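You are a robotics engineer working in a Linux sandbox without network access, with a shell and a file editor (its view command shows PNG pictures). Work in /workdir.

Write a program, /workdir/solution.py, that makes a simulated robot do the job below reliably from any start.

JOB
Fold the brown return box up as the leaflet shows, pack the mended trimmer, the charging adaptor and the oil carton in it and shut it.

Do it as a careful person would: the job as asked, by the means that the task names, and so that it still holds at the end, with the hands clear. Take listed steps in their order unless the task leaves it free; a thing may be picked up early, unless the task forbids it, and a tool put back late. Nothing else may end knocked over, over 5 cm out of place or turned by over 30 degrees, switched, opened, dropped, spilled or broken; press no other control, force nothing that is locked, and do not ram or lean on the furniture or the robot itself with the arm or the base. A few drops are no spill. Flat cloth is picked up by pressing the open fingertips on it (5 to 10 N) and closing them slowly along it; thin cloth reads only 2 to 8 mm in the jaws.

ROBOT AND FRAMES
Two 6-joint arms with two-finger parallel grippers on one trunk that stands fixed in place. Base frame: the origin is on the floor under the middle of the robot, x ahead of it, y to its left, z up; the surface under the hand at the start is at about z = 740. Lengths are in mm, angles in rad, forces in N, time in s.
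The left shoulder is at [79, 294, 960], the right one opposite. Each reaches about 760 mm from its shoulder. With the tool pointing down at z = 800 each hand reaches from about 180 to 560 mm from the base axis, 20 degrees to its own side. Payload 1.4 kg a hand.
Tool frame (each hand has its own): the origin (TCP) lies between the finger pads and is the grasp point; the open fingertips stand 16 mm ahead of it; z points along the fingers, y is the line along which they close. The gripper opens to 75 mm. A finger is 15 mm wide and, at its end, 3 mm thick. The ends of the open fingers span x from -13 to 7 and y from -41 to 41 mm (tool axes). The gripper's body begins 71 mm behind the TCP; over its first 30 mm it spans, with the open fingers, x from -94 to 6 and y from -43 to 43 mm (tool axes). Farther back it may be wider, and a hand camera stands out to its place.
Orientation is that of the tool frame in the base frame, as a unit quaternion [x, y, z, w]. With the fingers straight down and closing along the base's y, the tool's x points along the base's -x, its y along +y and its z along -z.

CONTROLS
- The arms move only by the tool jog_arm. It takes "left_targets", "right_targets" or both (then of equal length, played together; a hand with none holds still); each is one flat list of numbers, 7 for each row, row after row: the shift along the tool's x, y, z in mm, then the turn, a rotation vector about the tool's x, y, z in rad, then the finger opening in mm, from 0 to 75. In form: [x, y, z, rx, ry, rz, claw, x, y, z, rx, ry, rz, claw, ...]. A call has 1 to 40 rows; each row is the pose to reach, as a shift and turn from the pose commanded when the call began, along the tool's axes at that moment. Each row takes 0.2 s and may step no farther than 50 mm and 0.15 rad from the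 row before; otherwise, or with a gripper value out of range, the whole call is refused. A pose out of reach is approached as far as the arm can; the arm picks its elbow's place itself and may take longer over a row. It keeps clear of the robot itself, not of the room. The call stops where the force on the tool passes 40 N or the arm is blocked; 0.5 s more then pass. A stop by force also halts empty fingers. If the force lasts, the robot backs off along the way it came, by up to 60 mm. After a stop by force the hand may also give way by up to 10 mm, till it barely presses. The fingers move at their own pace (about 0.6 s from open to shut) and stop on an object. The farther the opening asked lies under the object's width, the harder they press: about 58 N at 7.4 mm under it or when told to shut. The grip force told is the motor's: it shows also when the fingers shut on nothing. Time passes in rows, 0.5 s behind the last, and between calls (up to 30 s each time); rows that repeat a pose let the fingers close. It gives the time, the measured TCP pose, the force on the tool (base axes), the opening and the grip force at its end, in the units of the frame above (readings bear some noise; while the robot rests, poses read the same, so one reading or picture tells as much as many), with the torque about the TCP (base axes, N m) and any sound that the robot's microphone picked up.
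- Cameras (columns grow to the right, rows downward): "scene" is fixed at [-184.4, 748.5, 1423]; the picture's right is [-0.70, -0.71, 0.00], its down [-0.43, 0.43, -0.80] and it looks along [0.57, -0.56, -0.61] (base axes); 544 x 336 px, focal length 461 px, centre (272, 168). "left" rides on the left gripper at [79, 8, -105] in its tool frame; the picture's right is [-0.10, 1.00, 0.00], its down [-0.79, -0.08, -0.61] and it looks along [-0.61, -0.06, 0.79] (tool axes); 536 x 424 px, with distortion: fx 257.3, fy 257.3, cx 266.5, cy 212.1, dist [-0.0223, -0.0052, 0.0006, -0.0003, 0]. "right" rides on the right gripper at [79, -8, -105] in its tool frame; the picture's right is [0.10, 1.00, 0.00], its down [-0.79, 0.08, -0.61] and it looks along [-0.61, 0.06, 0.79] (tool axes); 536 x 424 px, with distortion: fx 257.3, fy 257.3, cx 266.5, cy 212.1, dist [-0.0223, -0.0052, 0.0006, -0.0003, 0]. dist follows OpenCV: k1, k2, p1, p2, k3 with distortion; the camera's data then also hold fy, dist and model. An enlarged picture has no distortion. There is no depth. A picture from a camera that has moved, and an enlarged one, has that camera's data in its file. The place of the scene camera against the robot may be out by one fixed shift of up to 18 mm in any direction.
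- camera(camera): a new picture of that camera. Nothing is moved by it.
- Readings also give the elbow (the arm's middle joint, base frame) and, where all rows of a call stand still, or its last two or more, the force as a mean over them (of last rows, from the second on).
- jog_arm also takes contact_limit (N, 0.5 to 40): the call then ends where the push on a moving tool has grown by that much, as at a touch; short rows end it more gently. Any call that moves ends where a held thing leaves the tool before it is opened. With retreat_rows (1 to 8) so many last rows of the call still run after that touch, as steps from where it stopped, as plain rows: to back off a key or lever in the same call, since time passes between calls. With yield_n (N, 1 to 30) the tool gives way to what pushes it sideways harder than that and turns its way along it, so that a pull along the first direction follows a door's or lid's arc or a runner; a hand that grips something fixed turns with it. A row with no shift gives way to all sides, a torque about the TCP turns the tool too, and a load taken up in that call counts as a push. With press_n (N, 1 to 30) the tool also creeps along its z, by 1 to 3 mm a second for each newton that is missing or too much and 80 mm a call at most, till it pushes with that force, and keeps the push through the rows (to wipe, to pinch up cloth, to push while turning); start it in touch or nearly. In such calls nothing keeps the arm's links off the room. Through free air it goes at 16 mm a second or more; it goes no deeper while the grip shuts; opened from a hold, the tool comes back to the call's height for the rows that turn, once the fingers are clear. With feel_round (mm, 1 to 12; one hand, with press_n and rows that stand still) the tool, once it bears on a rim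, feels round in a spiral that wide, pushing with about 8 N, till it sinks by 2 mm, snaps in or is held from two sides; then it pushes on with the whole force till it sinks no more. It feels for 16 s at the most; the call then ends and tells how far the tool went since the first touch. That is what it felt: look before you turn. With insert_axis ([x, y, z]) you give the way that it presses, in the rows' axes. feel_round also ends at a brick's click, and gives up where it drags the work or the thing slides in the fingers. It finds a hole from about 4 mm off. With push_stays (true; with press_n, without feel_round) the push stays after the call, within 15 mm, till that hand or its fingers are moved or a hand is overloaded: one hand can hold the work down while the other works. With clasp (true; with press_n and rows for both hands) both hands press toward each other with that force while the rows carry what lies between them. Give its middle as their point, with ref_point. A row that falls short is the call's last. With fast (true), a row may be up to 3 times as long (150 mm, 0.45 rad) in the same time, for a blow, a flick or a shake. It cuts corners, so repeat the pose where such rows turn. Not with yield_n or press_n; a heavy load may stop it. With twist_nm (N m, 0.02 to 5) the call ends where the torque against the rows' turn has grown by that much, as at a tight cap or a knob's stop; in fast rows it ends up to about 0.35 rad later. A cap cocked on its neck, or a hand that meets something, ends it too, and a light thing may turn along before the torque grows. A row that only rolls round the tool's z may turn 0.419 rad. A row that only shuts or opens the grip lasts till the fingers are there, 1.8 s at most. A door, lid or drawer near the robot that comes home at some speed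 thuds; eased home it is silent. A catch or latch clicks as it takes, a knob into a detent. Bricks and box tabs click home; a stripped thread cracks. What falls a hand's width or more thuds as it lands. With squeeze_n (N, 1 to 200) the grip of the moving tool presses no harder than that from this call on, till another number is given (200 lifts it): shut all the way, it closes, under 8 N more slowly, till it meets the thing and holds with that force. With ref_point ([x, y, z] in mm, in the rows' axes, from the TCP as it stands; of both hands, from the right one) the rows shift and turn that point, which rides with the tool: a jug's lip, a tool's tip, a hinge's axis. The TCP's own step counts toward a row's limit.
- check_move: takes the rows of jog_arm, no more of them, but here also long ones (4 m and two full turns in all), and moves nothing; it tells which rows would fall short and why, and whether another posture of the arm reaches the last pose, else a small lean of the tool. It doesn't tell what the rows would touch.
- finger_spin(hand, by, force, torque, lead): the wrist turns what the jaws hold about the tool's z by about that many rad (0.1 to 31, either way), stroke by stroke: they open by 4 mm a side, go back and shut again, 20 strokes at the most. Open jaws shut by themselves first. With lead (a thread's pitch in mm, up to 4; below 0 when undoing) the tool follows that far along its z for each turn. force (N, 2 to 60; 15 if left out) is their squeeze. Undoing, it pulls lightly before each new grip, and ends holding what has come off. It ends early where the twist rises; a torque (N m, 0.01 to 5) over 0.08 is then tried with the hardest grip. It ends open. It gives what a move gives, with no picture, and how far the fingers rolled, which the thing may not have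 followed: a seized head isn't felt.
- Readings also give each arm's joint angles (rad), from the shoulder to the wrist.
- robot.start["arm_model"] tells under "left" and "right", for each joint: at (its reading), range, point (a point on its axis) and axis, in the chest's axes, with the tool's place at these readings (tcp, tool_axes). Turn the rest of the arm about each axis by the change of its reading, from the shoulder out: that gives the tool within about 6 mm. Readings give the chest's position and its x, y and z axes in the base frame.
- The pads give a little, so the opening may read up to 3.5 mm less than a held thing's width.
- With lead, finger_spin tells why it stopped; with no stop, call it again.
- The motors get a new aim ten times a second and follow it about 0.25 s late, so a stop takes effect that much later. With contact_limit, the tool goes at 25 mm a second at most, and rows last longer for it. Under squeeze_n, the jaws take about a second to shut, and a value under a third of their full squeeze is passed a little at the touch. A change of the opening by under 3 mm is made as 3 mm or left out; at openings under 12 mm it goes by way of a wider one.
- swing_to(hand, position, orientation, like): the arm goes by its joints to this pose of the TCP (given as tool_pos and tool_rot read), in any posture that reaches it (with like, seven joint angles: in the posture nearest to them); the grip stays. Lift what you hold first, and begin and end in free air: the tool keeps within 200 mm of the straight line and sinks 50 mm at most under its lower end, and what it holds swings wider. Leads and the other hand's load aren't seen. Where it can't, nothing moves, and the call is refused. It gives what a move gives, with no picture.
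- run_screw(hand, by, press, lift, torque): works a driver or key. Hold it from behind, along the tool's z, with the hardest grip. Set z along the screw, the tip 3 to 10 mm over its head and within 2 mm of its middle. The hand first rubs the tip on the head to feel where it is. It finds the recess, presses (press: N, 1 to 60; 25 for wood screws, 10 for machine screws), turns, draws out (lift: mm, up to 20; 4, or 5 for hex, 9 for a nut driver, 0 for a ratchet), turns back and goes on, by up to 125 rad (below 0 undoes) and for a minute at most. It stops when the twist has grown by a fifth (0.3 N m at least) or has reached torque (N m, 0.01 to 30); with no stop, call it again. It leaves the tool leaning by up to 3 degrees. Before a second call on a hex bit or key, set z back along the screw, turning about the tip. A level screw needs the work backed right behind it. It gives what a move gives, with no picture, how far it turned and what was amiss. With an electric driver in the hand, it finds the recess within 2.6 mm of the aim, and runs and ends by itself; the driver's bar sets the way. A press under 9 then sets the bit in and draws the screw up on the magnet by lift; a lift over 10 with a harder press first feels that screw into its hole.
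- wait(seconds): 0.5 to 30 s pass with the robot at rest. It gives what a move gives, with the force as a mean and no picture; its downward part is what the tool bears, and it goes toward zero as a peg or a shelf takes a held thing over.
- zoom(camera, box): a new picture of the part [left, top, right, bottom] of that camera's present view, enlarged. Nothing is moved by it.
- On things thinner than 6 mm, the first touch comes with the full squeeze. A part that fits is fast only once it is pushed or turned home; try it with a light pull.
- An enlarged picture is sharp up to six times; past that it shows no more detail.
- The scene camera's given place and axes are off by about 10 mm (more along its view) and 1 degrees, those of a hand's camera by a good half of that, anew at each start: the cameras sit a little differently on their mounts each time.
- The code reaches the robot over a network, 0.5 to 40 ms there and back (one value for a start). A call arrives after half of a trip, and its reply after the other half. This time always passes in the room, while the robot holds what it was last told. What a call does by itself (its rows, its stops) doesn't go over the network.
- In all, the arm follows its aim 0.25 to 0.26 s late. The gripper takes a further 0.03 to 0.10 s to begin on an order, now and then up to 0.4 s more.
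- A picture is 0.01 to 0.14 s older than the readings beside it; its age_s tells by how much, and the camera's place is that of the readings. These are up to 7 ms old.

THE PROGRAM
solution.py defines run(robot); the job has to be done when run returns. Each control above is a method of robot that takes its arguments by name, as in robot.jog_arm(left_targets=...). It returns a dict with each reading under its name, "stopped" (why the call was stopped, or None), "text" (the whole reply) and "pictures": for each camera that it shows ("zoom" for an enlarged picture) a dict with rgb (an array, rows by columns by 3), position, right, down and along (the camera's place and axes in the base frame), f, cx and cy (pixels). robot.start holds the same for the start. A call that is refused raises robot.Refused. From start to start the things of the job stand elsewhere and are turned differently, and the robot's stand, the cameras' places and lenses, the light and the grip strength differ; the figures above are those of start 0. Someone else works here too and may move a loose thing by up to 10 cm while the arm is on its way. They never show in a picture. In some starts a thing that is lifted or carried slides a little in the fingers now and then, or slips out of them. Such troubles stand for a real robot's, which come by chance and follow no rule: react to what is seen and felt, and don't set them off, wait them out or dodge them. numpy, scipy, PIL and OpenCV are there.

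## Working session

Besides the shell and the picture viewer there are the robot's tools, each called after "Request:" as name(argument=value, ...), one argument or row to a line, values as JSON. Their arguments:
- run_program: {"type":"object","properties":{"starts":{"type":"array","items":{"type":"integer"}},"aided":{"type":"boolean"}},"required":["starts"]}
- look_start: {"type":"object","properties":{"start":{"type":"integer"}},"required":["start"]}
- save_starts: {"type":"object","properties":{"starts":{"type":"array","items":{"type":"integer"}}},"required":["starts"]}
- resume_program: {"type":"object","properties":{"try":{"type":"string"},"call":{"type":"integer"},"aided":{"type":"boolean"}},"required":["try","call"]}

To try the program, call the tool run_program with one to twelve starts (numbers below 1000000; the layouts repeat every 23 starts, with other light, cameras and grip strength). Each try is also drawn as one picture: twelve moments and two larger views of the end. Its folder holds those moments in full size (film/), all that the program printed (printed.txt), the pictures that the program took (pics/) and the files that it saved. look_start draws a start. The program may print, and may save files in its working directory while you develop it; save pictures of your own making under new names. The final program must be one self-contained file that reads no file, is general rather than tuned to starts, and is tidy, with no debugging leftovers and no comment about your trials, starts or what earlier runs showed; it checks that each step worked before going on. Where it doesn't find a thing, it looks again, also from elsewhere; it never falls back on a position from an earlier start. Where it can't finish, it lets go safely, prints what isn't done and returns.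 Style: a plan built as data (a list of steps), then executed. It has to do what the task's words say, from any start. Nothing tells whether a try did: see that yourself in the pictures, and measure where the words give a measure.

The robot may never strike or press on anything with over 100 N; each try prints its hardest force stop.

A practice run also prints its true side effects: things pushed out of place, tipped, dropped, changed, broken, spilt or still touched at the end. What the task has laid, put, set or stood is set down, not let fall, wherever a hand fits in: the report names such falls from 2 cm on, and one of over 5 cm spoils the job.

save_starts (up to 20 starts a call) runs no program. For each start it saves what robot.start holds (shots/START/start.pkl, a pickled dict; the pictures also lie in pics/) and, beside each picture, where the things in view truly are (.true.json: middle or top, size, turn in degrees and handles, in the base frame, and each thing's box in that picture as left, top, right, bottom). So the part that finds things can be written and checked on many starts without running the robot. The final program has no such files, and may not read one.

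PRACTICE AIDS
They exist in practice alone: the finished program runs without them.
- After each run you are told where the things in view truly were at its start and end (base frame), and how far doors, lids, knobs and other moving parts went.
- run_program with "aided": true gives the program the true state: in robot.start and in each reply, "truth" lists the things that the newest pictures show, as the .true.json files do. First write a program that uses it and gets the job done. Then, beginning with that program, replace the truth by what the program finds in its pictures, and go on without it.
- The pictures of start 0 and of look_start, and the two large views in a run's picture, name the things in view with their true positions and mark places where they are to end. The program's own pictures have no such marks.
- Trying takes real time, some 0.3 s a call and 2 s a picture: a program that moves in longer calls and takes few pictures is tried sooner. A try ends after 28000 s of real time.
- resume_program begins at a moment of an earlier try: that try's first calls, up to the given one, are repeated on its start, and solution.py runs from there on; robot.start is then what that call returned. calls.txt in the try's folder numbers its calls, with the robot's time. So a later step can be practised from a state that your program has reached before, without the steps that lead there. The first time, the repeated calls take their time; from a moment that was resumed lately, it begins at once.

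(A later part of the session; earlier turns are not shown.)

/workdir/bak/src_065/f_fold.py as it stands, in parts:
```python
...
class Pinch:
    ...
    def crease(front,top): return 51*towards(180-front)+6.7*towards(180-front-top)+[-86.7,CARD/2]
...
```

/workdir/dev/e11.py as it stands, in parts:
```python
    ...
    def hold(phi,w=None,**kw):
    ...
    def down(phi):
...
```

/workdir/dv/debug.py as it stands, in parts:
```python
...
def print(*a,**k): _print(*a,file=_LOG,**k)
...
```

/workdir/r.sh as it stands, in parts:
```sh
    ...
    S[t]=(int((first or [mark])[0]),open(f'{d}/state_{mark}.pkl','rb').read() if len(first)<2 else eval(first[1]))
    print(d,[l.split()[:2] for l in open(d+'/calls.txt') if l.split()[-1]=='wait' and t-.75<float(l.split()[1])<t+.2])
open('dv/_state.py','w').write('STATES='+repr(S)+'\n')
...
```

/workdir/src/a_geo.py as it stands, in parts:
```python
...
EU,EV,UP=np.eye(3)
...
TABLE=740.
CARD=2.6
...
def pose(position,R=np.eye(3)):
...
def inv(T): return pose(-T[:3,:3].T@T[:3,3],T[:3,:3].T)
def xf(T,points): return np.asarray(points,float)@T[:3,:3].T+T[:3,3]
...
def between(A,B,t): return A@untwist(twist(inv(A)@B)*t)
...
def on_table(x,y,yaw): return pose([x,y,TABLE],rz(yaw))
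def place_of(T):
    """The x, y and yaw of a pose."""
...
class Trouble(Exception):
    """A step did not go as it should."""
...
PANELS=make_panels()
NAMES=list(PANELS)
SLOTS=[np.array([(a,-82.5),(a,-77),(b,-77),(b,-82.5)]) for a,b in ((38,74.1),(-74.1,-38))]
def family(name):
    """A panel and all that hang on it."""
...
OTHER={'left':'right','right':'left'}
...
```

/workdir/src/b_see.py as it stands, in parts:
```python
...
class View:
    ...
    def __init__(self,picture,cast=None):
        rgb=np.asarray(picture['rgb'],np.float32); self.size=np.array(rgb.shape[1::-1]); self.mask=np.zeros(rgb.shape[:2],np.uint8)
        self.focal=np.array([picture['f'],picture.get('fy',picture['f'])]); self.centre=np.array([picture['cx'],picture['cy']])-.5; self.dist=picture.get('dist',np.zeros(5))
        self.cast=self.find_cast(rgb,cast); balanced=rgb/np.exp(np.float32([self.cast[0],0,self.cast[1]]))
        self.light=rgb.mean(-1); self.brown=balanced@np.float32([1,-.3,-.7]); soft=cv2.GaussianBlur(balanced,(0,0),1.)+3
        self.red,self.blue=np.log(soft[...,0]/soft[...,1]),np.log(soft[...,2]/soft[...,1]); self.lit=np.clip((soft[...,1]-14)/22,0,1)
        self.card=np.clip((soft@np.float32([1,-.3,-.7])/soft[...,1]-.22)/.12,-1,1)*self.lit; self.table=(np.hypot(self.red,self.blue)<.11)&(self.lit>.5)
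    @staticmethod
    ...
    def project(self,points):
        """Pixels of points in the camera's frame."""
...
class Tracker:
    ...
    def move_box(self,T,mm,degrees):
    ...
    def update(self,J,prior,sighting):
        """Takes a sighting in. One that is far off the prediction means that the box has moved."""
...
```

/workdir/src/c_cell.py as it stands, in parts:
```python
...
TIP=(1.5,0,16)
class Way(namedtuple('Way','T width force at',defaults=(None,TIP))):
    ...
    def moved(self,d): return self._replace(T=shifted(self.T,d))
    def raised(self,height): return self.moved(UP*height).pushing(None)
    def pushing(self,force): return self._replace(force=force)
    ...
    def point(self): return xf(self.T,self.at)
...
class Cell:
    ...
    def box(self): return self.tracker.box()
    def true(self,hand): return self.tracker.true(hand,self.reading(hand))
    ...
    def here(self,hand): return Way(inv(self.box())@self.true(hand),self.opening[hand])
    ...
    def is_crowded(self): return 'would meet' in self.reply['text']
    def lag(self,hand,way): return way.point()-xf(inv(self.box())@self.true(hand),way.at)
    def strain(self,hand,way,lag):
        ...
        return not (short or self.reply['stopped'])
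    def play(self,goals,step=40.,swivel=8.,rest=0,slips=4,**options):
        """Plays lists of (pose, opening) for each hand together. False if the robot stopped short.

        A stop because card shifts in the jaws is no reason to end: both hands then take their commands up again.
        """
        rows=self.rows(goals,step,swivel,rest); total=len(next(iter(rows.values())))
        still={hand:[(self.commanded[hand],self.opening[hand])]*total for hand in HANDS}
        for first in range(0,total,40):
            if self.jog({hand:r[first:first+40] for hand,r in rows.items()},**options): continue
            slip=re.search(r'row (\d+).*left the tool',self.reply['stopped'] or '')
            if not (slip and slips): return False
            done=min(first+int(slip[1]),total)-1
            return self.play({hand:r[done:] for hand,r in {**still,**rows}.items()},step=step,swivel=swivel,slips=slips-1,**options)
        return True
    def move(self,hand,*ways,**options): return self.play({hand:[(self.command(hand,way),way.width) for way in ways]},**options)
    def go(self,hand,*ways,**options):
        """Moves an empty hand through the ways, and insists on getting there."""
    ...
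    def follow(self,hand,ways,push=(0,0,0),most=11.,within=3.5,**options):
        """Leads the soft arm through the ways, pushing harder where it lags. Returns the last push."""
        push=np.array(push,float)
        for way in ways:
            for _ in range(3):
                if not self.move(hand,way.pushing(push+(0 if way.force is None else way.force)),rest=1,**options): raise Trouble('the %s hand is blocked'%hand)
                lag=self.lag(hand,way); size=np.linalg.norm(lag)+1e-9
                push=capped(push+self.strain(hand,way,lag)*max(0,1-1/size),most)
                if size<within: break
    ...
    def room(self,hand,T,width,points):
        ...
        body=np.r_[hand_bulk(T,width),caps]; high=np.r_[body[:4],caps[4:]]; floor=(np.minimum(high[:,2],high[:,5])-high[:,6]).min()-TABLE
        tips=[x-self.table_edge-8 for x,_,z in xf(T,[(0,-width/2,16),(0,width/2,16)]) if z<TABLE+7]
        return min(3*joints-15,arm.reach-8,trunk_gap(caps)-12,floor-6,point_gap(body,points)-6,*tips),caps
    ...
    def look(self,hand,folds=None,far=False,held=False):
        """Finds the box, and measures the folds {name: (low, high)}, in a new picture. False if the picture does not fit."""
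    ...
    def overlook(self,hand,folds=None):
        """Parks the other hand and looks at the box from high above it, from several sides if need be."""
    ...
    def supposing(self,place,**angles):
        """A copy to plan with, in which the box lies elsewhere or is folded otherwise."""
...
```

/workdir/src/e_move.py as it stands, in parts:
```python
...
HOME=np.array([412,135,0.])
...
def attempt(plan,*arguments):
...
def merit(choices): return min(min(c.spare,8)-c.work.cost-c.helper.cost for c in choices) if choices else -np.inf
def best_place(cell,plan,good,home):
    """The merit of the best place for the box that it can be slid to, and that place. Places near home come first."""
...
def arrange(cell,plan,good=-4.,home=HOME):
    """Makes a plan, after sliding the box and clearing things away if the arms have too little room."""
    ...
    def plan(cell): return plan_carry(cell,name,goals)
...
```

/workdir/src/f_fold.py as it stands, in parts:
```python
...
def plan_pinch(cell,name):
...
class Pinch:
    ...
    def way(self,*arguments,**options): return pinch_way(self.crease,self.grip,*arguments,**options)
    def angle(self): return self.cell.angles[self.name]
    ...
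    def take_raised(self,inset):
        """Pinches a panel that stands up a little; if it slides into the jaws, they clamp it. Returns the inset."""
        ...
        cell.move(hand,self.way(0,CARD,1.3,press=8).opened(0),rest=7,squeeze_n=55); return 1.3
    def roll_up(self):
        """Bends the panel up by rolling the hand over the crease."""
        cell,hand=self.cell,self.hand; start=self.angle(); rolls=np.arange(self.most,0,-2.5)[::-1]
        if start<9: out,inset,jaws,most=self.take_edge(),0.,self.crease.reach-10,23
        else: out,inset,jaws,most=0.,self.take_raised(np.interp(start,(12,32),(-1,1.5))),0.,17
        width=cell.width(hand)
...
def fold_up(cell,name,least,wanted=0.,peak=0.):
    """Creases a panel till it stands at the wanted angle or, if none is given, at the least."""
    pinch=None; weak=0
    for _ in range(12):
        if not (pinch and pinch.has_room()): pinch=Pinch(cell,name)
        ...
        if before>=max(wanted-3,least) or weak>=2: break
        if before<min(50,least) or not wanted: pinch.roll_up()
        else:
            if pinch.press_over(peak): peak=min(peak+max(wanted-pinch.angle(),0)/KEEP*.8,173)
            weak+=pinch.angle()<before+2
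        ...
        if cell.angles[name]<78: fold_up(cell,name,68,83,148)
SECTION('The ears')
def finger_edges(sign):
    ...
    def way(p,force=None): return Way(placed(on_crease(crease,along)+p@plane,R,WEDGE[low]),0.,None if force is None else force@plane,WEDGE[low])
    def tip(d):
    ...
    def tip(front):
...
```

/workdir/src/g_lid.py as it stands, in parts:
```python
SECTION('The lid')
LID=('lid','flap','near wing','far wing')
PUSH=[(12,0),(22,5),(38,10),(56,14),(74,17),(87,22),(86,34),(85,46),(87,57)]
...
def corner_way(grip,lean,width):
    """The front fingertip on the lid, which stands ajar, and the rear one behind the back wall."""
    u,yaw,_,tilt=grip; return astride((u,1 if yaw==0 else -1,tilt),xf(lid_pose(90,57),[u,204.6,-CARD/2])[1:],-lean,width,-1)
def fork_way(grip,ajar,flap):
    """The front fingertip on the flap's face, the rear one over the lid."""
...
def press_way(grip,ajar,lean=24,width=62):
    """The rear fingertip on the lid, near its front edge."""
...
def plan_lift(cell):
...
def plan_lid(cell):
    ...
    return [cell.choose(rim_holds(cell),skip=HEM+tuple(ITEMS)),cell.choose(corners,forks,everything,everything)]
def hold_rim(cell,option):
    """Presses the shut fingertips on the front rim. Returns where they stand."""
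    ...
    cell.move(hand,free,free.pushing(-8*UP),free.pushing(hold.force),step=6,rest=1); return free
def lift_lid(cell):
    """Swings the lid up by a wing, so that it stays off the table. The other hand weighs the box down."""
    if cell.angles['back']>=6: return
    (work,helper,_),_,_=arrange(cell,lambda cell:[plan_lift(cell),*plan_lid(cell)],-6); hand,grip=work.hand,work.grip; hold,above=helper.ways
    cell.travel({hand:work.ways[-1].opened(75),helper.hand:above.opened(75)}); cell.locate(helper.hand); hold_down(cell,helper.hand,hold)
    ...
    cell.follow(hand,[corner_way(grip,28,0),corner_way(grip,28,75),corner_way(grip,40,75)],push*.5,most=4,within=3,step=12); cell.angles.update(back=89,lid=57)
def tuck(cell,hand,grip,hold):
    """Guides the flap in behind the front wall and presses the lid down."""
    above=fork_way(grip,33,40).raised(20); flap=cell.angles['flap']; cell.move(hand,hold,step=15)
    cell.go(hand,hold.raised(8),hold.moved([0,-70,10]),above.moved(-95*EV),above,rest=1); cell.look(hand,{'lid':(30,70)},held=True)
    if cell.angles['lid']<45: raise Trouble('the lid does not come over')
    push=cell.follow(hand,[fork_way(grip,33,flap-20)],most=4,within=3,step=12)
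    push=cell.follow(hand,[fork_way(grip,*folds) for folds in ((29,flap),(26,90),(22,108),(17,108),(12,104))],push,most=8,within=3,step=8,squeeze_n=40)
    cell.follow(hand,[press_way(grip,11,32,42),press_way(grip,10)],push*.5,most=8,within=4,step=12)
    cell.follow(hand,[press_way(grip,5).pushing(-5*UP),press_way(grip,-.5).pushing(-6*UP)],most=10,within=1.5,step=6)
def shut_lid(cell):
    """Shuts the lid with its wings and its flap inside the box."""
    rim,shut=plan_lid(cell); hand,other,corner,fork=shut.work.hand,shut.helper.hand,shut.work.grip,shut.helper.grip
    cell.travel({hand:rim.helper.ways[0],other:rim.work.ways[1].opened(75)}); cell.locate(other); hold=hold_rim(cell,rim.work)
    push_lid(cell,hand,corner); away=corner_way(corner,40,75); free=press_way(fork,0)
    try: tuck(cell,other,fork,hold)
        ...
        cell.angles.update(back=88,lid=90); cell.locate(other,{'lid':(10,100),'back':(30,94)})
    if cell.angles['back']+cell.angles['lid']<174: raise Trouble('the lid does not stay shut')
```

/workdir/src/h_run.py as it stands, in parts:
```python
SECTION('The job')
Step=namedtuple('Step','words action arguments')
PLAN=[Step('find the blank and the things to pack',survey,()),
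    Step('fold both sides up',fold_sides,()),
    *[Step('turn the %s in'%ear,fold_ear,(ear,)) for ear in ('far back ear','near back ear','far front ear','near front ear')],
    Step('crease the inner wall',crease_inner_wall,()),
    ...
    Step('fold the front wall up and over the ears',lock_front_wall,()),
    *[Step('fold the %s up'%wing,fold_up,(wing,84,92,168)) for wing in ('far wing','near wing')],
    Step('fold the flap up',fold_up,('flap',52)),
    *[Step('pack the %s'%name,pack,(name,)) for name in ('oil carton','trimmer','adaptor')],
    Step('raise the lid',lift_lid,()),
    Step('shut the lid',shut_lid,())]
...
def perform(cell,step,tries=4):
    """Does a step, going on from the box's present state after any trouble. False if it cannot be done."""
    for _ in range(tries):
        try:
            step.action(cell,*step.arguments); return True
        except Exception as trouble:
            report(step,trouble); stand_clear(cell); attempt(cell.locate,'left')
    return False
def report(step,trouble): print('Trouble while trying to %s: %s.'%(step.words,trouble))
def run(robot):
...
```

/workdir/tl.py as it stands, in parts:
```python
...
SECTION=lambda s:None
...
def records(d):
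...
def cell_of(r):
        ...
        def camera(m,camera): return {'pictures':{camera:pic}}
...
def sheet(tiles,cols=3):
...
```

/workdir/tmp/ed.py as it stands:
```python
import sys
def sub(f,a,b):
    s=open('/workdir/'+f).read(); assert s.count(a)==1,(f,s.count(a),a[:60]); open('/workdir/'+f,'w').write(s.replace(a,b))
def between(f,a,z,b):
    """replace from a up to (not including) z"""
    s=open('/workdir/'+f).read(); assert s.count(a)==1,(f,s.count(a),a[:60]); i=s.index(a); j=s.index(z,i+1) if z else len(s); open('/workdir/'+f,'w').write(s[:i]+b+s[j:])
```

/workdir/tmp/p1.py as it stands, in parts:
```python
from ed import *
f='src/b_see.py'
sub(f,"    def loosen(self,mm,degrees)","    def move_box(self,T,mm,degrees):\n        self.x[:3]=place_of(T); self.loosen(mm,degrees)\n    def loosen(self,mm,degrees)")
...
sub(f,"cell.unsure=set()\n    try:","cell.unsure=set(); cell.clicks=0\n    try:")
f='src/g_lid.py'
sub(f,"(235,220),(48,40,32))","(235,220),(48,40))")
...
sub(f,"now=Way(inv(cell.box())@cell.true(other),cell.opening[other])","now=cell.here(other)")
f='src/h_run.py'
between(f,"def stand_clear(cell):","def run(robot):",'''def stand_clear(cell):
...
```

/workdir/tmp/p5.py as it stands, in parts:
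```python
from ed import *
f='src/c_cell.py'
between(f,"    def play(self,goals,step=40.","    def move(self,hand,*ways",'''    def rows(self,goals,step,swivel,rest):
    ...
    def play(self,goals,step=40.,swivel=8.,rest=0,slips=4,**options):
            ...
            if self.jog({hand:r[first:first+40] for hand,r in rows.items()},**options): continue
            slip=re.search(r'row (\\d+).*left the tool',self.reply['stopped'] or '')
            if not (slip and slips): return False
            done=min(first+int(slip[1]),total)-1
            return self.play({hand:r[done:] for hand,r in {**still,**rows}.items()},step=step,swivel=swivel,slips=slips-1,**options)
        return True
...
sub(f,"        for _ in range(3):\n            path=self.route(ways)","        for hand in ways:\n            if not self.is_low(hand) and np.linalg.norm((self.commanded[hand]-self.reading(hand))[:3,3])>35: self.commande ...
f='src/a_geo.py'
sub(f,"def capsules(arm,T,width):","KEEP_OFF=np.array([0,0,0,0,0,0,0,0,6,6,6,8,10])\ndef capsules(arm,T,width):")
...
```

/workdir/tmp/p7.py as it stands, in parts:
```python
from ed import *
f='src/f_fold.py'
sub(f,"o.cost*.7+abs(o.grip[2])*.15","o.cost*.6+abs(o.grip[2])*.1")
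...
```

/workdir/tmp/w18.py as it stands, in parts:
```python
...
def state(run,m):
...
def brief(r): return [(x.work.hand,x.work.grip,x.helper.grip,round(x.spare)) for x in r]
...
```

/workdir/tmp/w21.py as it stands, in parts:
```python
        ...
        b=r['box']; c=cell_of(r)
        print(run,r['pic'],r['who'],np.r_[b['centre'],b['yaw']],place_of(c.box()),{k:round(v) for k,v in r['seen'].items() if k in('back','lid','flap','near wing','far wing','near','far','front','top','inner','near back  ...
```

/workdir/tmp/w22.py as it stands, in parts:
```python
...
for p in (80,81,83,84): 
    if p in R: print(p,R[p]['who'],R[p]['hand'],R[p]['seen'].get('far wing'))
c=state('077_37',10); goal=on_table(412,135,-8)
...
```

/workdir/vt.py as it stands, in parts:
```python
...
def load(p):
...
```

View /workdir/tmp/i.png

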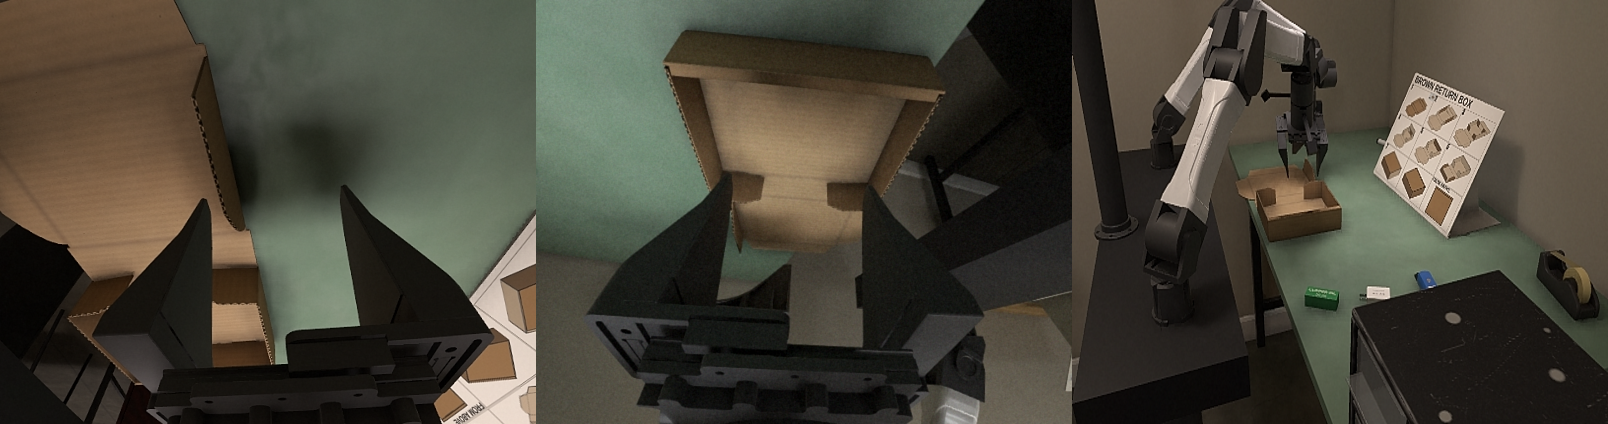

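```bash
cd /workdir; cat > tmp/e1.py <<'E'
from ed import *
sub('src/b_see.py',"/soft[...,1]-.22)/.12","/soft[...,1]-.3)/.1")
sub('src/c_cell.py',"tips=[x-self.table_edge-8 for x,_,z in xf(T,[(0,-width/2,16),(0,width/2,16)]) if z<TABLE+7]","tips=[x-self.table_edge-20 for x,_,z in xf(T,[(0,-width/2,16),(0,width/2,16)]) if z<TABLE+4.7]")
sub('src/c_cell.py',"rest=0,slips=4,","rest=0,slips=8,")
sub('src/c_cell.py',"    def lag(self,hand,way)","    def has_slipped(self): return 'left the tool' in (self.reply['stopped'] or '')\n    def lag(self,hand,way)")
sub('src/c_cell.py',"""            slip=re.search(r'row (\\d+).*left the tool',self.reply['stopped'] or '')
            if not (slip and slips): return False
            done=min(first+int(slip[1]),total)-1
""","""            if not (self.has_slipped() and slips): return False
            done=min(first+int(re.search(r'\\d+|$',self.reply['stopped'])[0] or 1),total)-1
""")
sub('src/c_cell.py',"""                if not self.move(hand,way.pushing(push+(0 if way.force is None else way.force)),rest=1,**options): raise Trouble('the %s hand is blocked'%hand)
""","""                moved=self.move(hand,way.pushing(push+(0 if way.force is None else way.force)),rest=1,**options)
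                if not (moved or self.has_slipped()): raise Trouble('the %s hand is blocked'%hand)
""")
E
PYTHONPATH=tmp python3 tmp/e1.py; cat > tmp/w23.py <<'E'
import sys; sys.path.insert(0,'.'); sys.path.insert(0,'tmp')
from w18 import *
for run,pics in (('077_39',(45,46,56,57,58,59,60,61,62,63,70,71,80,81,92,93)),('074_35',(60,61))):
  for r in records('runs/'+run.replace('_','_start')):
    if 'hand' in r and r['pic'] in pics and r['folds']:
        c=cell_of(r); a={n:round(c.angles[n]) for n in ('near','far')}; ok=c.look(r['hand'],r['folds'],r['far'])
        print(run,r['pic'],ok,a,[(n,round(c.angles[n]),r['known'].get(n)) for n in r['folds']])
E
cat > tmp/w24.py <<'E'
import sys; sys.path.insert(0,'.'); sys.path.insert(0,'tmp')
from w18 import *
W={'far wing':(60,104),'near wing':(60,104)}
for run,pics in (('077_25',(144,)),('077_30',(135,)),('074_33',(163,)),('074_35',(168,)),('074_43',(145,)),('077_37',(116,123,133,143,154))):
  for r in records('runs/'+run.replace('_','_start')):
    if 'hand' in r and r['pic'] in pics:
        c=cell_of(r); c.angles.update({k:v for k,v in r['known'].items() if k in('back','near wing') and (k=='back' or run=='077_37')}); f=dict(list(W.items())[:1 if run=='077_37' else 2]); ok=c.look(r['hand'],f,r['far'])
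        print(run,r['pic'],ok,[(n,round(c.angles[n]),r['known'].get(n)) for n in f])
E
(python3 tmp/w23.py > tmp/w23.out &) ; python3 tmp/w24.py; sleep 12; cat tmp/w23.out
```

```text
077_25 144 True [('far wing', 90, 89.7), ('near wing', 100, 89.6)]
077_30 135 True [('far wing', 96, 93.4), ('near wing', 87, 93.0)]
074_33 163 True [('far wing', 91, 90.6), ('near wing', 98, 89.8)]
074_35 168 True [('far wing', 91, 90.8), ('near wing', 95, 93.8)]
074_43 145 True [('far wing', 88, 88.5), ('near wing', 95, 93.8)]
077_37 116 True [('far wing', 79, 80.4)]
077_37 123 True [('far wing', 79, 80.4)]
077_37 133 True [('far wing', 78, 80.5)]
077_37 143 True [('far wing', 79, 80.5)]
077_37 154 True [('far wing', 79, 80.5)]
077_39 45 True {'near': 81, 'far': 83} [('near', 88, 80.2), ('near back ear', 21, 16.3)]
077_39 46 True {'near': 61, 'far': 83} [('near back ear', 100, 86.4)]
077_39 56 True {'near': 82, 'far': 83} [('near front ear', 87, 85.8)]
077_39 57 True {'near': 82, 'far': 83} [('near', 83, 80.5), ('near front ear', 87, 85.8)]
077_39 58 False {'near': 63, 'far': 83} [('near front ear', -6, 85.8)]
077_39 59 False {'near': 63, 'far': 83} [('near front ear', -6, 85.7)]
077_39 70 True {'near': 65, 'far': 83} [('near', 82, 80.6), ('near front ear', 86, 85.6)]
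077_39 71 True {'near': 82, 'far': 83} [('near front ear', 94, 93.2)]
077_39 80 True {'near': 66, 'far': 83} [('near', 81, 80.6), ('near front ear', 93, 93.2)]
077_39 81 True {'near': 82, 'far': 83} [('near front ear', 94, 93.2)]
077_39 92 False {'near': 82, 'far': 83} [('near front ear', -1, 93.2)]
077_39 93 True {'near': 82, 'far': 83} [('near', 76, 73.4), ('near front ear', 95, 93.2)]
074_35 60 True {'near': 80, 'far': 76} [('near front ear', 104, 86.9)]
074_35 61 True {'near': 80, 'far': 76} [('near front ear', 98, 92.2)]
```

```bash
cd /workdir; cat > tmp/e2.py <<'E'
from ed import *
f='src/g_lid.py'
sub(f,"[u,204.6,-CARD/2]","[u,209,-CARD/2]")
between(f,"def tuck(cell,hand,grip,hold):","def shut_lid",'''def tuck(cell,hand,grip,hold):
    """Guides the flap in behind the front wall and presses the lid down. The box goes along as the backing hand gives way."""
    above=fork_way(grip,33,40).raised(20); flap=cell.angles['flap']; backed=cell.here(OTHER[hand]).point()[1]
    def keep_up(): cell.tracker.move_box(cell.box()@pose(EV*(cell.here(OTHER[hand]).point()[1]-backed)),1,0)
    cell.move(hand,hold,step=15); cell.go(hand,hold.raised(8),hold.moved([0,-70,10]),above.moved(-95*EV),above,rest=1); keep_up()
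    if not cell.look(hand,{'lid':(30,70)},held=True): cell.look(hand,{'lid':(30,70)})
    if cell.angles['lid']<45: raise Trouble('the lid does not come over')
    backed=cell.here(OTHER[hand]).point()[1]; push=cell.follow(hand,[fork_way(grip,33,flap-20)],most=4,within=3,step=12)
    for folds in ((29,flap),(26,90),(23,108),(21,112),(17,112),(12,106)):
        push=cell.follow(hand,[fork_way(grip,*folds)],push,most=8,within=3,step=8,squeeze_n=40); keep_up()
    for way in (press_way(grip,11,32,42),press_way(grip,10)):
        push=cell.follow(hand,[way],push*.6,most=8,within=4,step=12); keep_up()
    cell.follow(hand,[press_way(grip,5).pushing(-5*UP),press_way(grip,-.5).pushing(-6*UP)],most=10,within=1.5,step=6)
''')
sub(f,"""    if cell.angles['back']+cell.angles['lid']<174: raise Trouble('the lid does not stay shut')""",
"""    if cell.angles['back']+cell.angles['lid']<174:
        cell.angles.update(back=53,lid=52,flap=55); raise Trouble('the lid does not stay shut')""")
sub(f,"def lift_lid(cell):",'''def check_wings(cell):
    """Slides the box to where the lid can be worked, and creases a wing again if it no longer stands square."""
    arrange(cell,plan_closing,-6); cell.overlook('left',dict.fromkeys(WINGS,(60,104)))
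    for wing in WINGS:
        if cell.angles[wing]<83: fold_wing(cell,wing)
        cell.angles[wing]=min(cell.angles[wing],94)
def lift_lid(cell):''')
sub(f,"arrange(cell,lambda cell:[plan_lift(cell),*plan_lid(cell)],-6); hand","arrange(cell,plan_closing,-6); hand")
sub(f,"def hold_rim(","def plan_closing(cell): return [plan_lift(cell),*plan_lid(cell)]\ndef hold_rim(")
sub(f,"LID=('lid','flap','near wing','far wing')","LID=('lid','flap',*WINGS)")
sub('src/f_fold.py',"SECTION('The ears')","def fold_wing(cell,wing): fold_up(cell,wing,84,92,168)\nSECTION('The ears')")
sub('src/a_geo.py',"NAMES=list(PANELS)","NAMES=list(PANELS)\nWINGS=('far wing','near wing')\nEARS=('far back ear','near back ear','far front ear','near front ear')")
f='src/h_run.py'
sub(f,"for ear in ('far back ear','near back ear','far front ear','near front ear')]","for ear in EARS]")
sub(f,"fold_up,(wing,84,92,168)) for wing in ('far wing','near wing')]","fold_wing,(wing,)) for wing in WINGS]")
sub(f,"    Step('raise the lid'","    Step('check the wings',check_wings,()),\n    Step('raise the lid'")
E
PYTHONPATH=tmp python3 tmp/e2.py; cat tmp/ed.py; cat > tmp/w25.py <<'E'
import sys; sys.path.insert(0,'.'); sys.path.insert(0,'tmp')
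from w18 import *
job=int(sys.argv[1])
for run,m,name,upd in (('077_37',10,'near wing',{}),('074_35',10,'near wing',{}),('074_43',10,'near wing',{}),('077_39',5,'near wing',dict(front=90,top=78,inner=102,near=89,far=89,**dict.fromkeys(EARS,88),**{'far wing':92})),('077_39',1,'near',{}),('077_37',1,'near',{}),('077_30',10,'near wing',{}),('074_43',1,'near',{}))[job::2]:
    c=state(run,m); c.angles.update(upd); t=time.time(); plan=lambda c:plan_pinch(c,name); now=attempt(plan,c); v,g=best_place(c,plan,-4,HOME)
    print(run,name,c.table_edge,place_of(c.box()),merit(now),'->',round(v,1),g is not None and (place_of(g),brief(plan(c.supposing(place_of(g))))),'%.0fs'%(time.time()-t))
E
(python3 tmp/w25.py 0 > tmp/a.out &); python3 tmp/w25.py 1; sleep 3; cat tmp/a.out
```

```text
import sys
def sub(f,a,b):
    s=open('/workdir/'+f).read(); assert s.count(a)==1,(f,s.count(a),a[:60]); open('/workdir/'+f,'w').write(s.replace(a,b))
def between(f,a,z,b):
    """replace from a up to (not including) z"""
    s=open('/workdir/'+f).read(); assert s.count(a)==1,(f,s.count(a),a[:60]); i=s.index(a); j=s.index(z,i+1) if z else len(s); open('/workdir/'+f,'w').write(s[:i]+b+s[j:])
074_35 near wing 290.0 [394.6 158.7   1.8] -inf -> -4.9 (array([472., 165.,   0.]), [('left', (225, -1, -12, 35), None, 16)]) 10s
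077_39 near wing 330.0 [429.4 134.   -6.8] -inf -> -5.9 (array([430., 105., -16.]), [('left', (250, 1, 12, 35), None, 10)]) 9s
077_37 near 285.0 [531.3  54.5  28.3] -10.200000000000003 -> -3.9 (array([472.,  45.,   8.]), [('left', (30, -1, 24, 44), None, 6)]) 16s
074_43 near 290.0 [440.  207.8  -4.1] -inf -> -4.1 (array([452., 225., -16.]), [('left', (60, 1, 0, 35), None, 5)]) 14s
077_37 near wing 285.0 [384.6 125.4  12.5] -inf -> -3.9 (array([412., 135.,  -8.]), [('left', (250, -1, 0, 44), None, -3)]) 6s
074_43 near wing 290.0 [410.8 193.5   3.2] -inf -> -0.1 (array([432., 165.,  -8.]), [('left', (225, -1, 0, 35), None, 9)]) 7s
077_39 near 330.0 [491.3  84.9   7.2] -inf -> -6.4 (array([490., 195., -24.]), [('left', (60, -1, -12, 35), None, 17)]) 19s
077_30 near wing 255.0 [390.3 206.   10.4] -inf -> 4.5 (array([432., 135.,   0.]), [('left', (225, -1, 0, 44), None, 4)]) 4s
```

```bash
cd /workdir; cat > tmp/w26.py <<'E'
import sys; sys.path.insert(0,'.'); sys.path.insert(0,'tmp')
from w18 import *
for run,lo,hi in (('077_37',88,147),('077_25',103,112),('074_43',98,110)):
  d='runs/'+run.replace('_','_start'); calls=[(float(l.split()[1]),l.split()[3]) for l in open(d+'/calls.txt') if l[0].isdigit()]
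  R=[r for r in records(d) if 'hand' in r and lo<=r['pic']<=hi]
  for a,b in zip(R,R[1:]):
    if a['who']!='land': continue
    t0,t1=a['state']['reply']['time'],b['state']['reply']['time']; seq=[(t,n) for t,n in calls if t0-.05<=t<=t1+.05 and n!='camera']
    c=cell_of(a); tip=xf(inv(c.box())@c.true('left'),TIP); A,B=a['box'],b['box']; TA,TB=[on_table(*x['centre'][:2],x['yaw']) for x in (A,B)]; p=[-97.5,tip[1],0]
    print(run,a['pic'],'v%.0f'%tip[1],'side',round(np.sign((inv(c.box())@c.true('left'))[0,1])),a['known'].get('near wing'),'>',b['seen'].get('near wing'),'bel %.0f'%c.angles['near wing'],'x%.0f'%xf(TA,p)[0],'moved',(xf(inv(TA)@TB,p)-p)[:2],' '.join('%s%.1f'%('W'*(n=='wait'),t-s) for (s,_),(t,n) in zip(seq,seq[1:])))
E
python3 tmp/w26.py
```

```text
077_37 88 v256 side 1 0.2 > 5.6 bel 0 x340 moved [-5.9  2.1] 1.1 0.9 0.9 0.9 2.1 1.7 0.9 1.9 2.5 2.3 2.7 0.9 0.9
077_37 91 v257 side -1 5.6 > 17.8 bel 5 x334 moved [-3.3  2.7] 1.0 0.9 0.9 0.9 1.7 1.8 0.9 6.3 2.3 2.9 3.0 0.9 0.9
077_37 97 v211 side 1 17.8 > 24.3 bel 19 x344 moved [-9.2  1.5] 1.1 0.9 2.5 2.1 4.2 W3.5 2.5 0.9 0.9
077_37 100 v255 side 1 24.3 > 17.9 bel 24 x340 moved [-10.    2.6] 1.0 0.9 0.9 1.0 2.5 2.1 4.1 2.8 0.9 0.9
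077_37 106 v211 side 1 17.9 > 23.5 bel 19 x345 moved [-7.1  0.8] 1.0 0.9 2.5 2.2 4.1 W3.5 2.5 0.9 0.9
077_37 108 v210 side 1 23.5 > 25.5 bel 23 x338 moved [-12.7  -0.2] 1.5 0.9 2.6 2.1 4.1 W3.5 3.0 0.9 0.9
077_37 114 v231 side 1 25.5 > 27.3 bel 25 x342 moved [-9.3  0.6] 1.8 0.9 2.5 2.1 4.2 W3.6 2.5 0.9 1.1
077_37 121 v231 side 1 27.3 > 28.8 bel 27 x341 moved [-7.5  1.9] 1.0 0.9 0.9 1.0 2.5 2.1 4.2 W3.5 2.5 1.0 1.1
077_37 125 v256 side 1 28.8 > 28.7 bel 28 x337 moved [-7.8  0.9] 1.0 0.9 2.5 2.1 4.2 W3.5 2.7 0.9 1.1
077_37 131 v232 side 1 28.7 > 31.9 bel 29 x342 moved [-8.5  1.7] 1.0 0.9 2.6 2.1 4.2 W3.5 2.6 0.9 1.1
077_37 135 v257 side 1 31.9 > 32.3 bel 31 x337 moved [-8.   2.9] 0.9 1.0 0.9 2.5 2.1 4.1 W3.5 2.7 1.0 1.1
077_37 141 v231 side 1 32.3 > 35.2 bel 32 x342 moved [-4.5  3.5] 1.0 0.9 2.6 2.1 4.1 W3.5 3.0 0.9 1.1
077_37 146 v257 side 1 35.2 > 34.7 bel 37 x342 moved [-12.1  -1.9] 1.5 0.9 2.6 2.1 4.1 W3.5 2.7 0.9 1.1
077_25 103 v227 side -1 0.5 > 7.1 bel 0 x312 moved [0. 0.] 1.1 0.9 0.9 2.0 1.7 0.9 6.3 2.9 3.2 1.0 0.9
077_25 105 v228 side -1 7.1 > 20.1 bel 7 x312 moved [-1.  0.] 1.0 1.0 0.9 0.9 1.9 2.0 1.1 6.3 2.8 1.6 W3.5 2.6 0.9 1.0
077_25 107 v227 side -1 20.1 > 28.7 bel 20 x312 moved [0. 1.] 1.1 0.9 2.3 2.1 3.9 W3.5 2.7 1.0 0.9
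077_25 109 v228 side -1 28.7 > 30.0 bel 28 x312 moved [ 0. -1.] 1.0 0.9 2.4 2.1 3.3 W3.6 2.5 0.9 1.1
077_25 111 v228 side -1 30.0 > 64.8 bel 27 x312 moved [11.1 -0.5] 1.9 2.4 2.1 2.3 3.3 W3.5 2.6 0.9 1.1
074_43 98 v261 side 1 0.5 > 20.7 bel 0 x346 moved [-1.1  0.9] 1.0 1.0 0.9 2.1 1.8 0.9 6.4 2.3 2.4 W3.5 2.6 0.9 0.9
074_43 107 v260 side 1 20.7 > 36.3 bel 21 x352 moved [-1.2  1.9] 1.0 1.0 2.7 2.2 4.2 W3.5 2.7 1.0 0.9
074_43 109 v260 side 1 36.3 > 63.5 bel 39 x351 moved [6.4 2.4] 1.1 0.9 0.9 2.8 2.1 4.2 W3.5 2.8 0.9 1.2
```

```bash
cd /workdir; python3 - <<'E'
import json,glob
f=sorted(glob.glob('shots/14/**/*.true.json',recursive=True)); print(f)
for g in f:
    t=json.load(open(g)); t=t['things'] if isinstance(t,dict) else t; print([x['name'] for x in t if 'box' not in x['name']])
E
cat > tmp/w27.py <<'E'
import sys; sys.path.insert(0,'.'); sys.path.insert(0,'tmp')
from w18 import *
R={r['pic']:r for r in records('runs/077_start37') if 'hand' in r}; tiles=[]
for p in (91,97,106,116):
    r=R[p]; c=cell_of(r); c.look(r['hand'],r['folds'],r['far']); v=c.views['left']; cam=c.camera('left'); im=np.clip(c.pic['rgb']*150./np.percentile(v.light,85),0,255).astype(np.uint8)
    for x,col in ((280,(255,0,0)),(290,(255,255,0)),(300,(0,255,255)),(310,(255,0,255))):
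        for q in v.project(xf(inv(cam),[(x,y,TABLE) for y in range(100,600,12)])): cv2.circle(im,tuple(np.round(q).astype(int)),1,col,-1)
    tiles.append(im); print(p,place_of(c.box()),r['box']['centre'],r['box']['yaw'])
sheet(tiles,2)
E
python3 tmp/w27.py
```

```text
['shots/14/pics/000_left.true.json', 'shots/14/pics/000_right.true.json', 'shots/14/pics/000_scene.true.json']
['mended trimmer', 'charging adaptor', 'oil carton']
['mended trimmer', 'charging adaptor', 'oil carton']
['mended trimmer', 'charging adaptor', 'oil carton']
91 [408.  140.7  -5.4] [409.0, 144.0, 742.0] -5.0
97 [411.7 138.2  -7.7] [411.0, 141.0, 742.0] -8.0
106 [413.1 135.   -7.6] [412.0, 139.0, 742.0] -8.0
116 [404.2 140.7  -6.7] [406.0, 144.0, 742.0] -6.0
```

View /workdir/tmp/i.png

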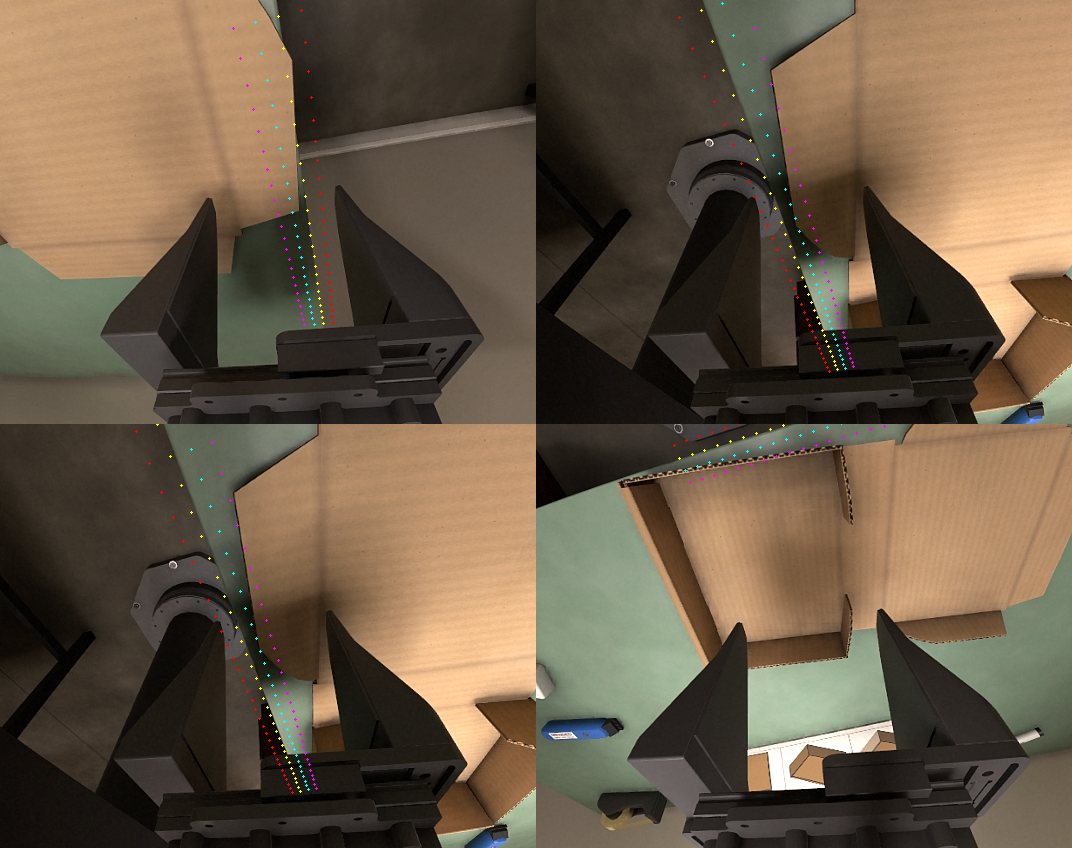

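```bash
cd /workdir; cat > tmp/e3.py <<'E'
from ed import *
sub('src/c_cell.py',"tips=[x-self.table_edge-20 for","tips=[2*(x-self.table_edge-21) for")
f='src/f_fold.py'
sub(f,'''    def roll_up(self):
        """Bends the panel up by rolling the hand over the crease."""''','''    def roll_up(self,deeper=0.):
        """Bends the panel up by rolling the hand over the crease, the inner fingertip set deeper in if asked."""''')
sub(f,"self.take_raised(np.interp(start,(12,32),(-1,1.5)))","self.take_raised(np.interp(start,(12,32),(-1,1.5))+deeper)")
sub(f,"pinch=None; weak=0\n","pinch=None; weak=stalls=0\n")
sub(f,"        if before<min(50,least) or not wanted: pinch.roll_up()\n","        if before<min(50,least) or not wanted:\n            pinch.roll_up(2.5*(max(stalls-1,0)%3)); stalls+=pinch.angle()<before+4\n")
f='src/h_run.py'
sub(f,"""    for _ in range(tries):
        try:""","""    for _ in range(tries):
        try:""")
sub(f,"""attempt(cell.locate,'left')
""","""attempt(cell.locate,'left')
        if cell.reply['time']>PATIENCE: break
""")
sub(f,"Step=namedtuple(","PATIENCE=2600.\nStep=namedtuple(")
E
PYTHONPATH=tmp python3 tmp/e3.py; (python3 tmp/w25.py 0 > tmp/a.out &); python3 tmp/w25.py 1; sleep 4; cat tmp/a.out
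```

```text
074_35 near wing 290.0 [394.6 158.7   1.8] -inf -> -4.9 (array([472., 165.,   0.]), [('left', (225, -1, -12, 35), None, 17)]) 8s
077_39 near wing 330.0 [429.4 134.   -6.8] -inf -> -5.9 (array([430., 105., -16.]), [('left', (250, 1, 12, 35), None, 19)]) 8s
077_37 near 285.0 [531.3  54.5  28.3] -10.200000000000003 -> -4.9 (array([492., 165.,   0.]), [('left', (0, 1, -12, 35), None, 13)]) 14s
074_43 near 290.0 [440.  207.8  -4.1] -inf -> -1.6 (array([452., 225., -16.]), [('left', (60, -1, 0, 35), None, 9)]) 12s
077_37 near wing 285.0 [384.6 125.4  12.5] -inf -> -4.9 (array([432., 195.,  -8.]), [('left', (225, 1, 12, 35), None, 25)]) 8s
074_43 near wing 290.0 [410.8 193.5   3.2] -inf -> -5.9 (array([452., 105.,  -8.]), [('left', (250, -1, -12, 35), None, 11)]) 8s
077_39 near 330.0 [491.3  84.9   7.2] -inf -> -10.2 (array([470.,  75.,  24.]), [('left', (-60, -1, 24, 44), None, 1)]) 17s
077_30 near wing 255.0 [390.3 206.   10.4] -inf -> -0.1 (array([432., 135.,   0.]), [('left', (225, 1, 0, 35), None, 20)]) 3s
```

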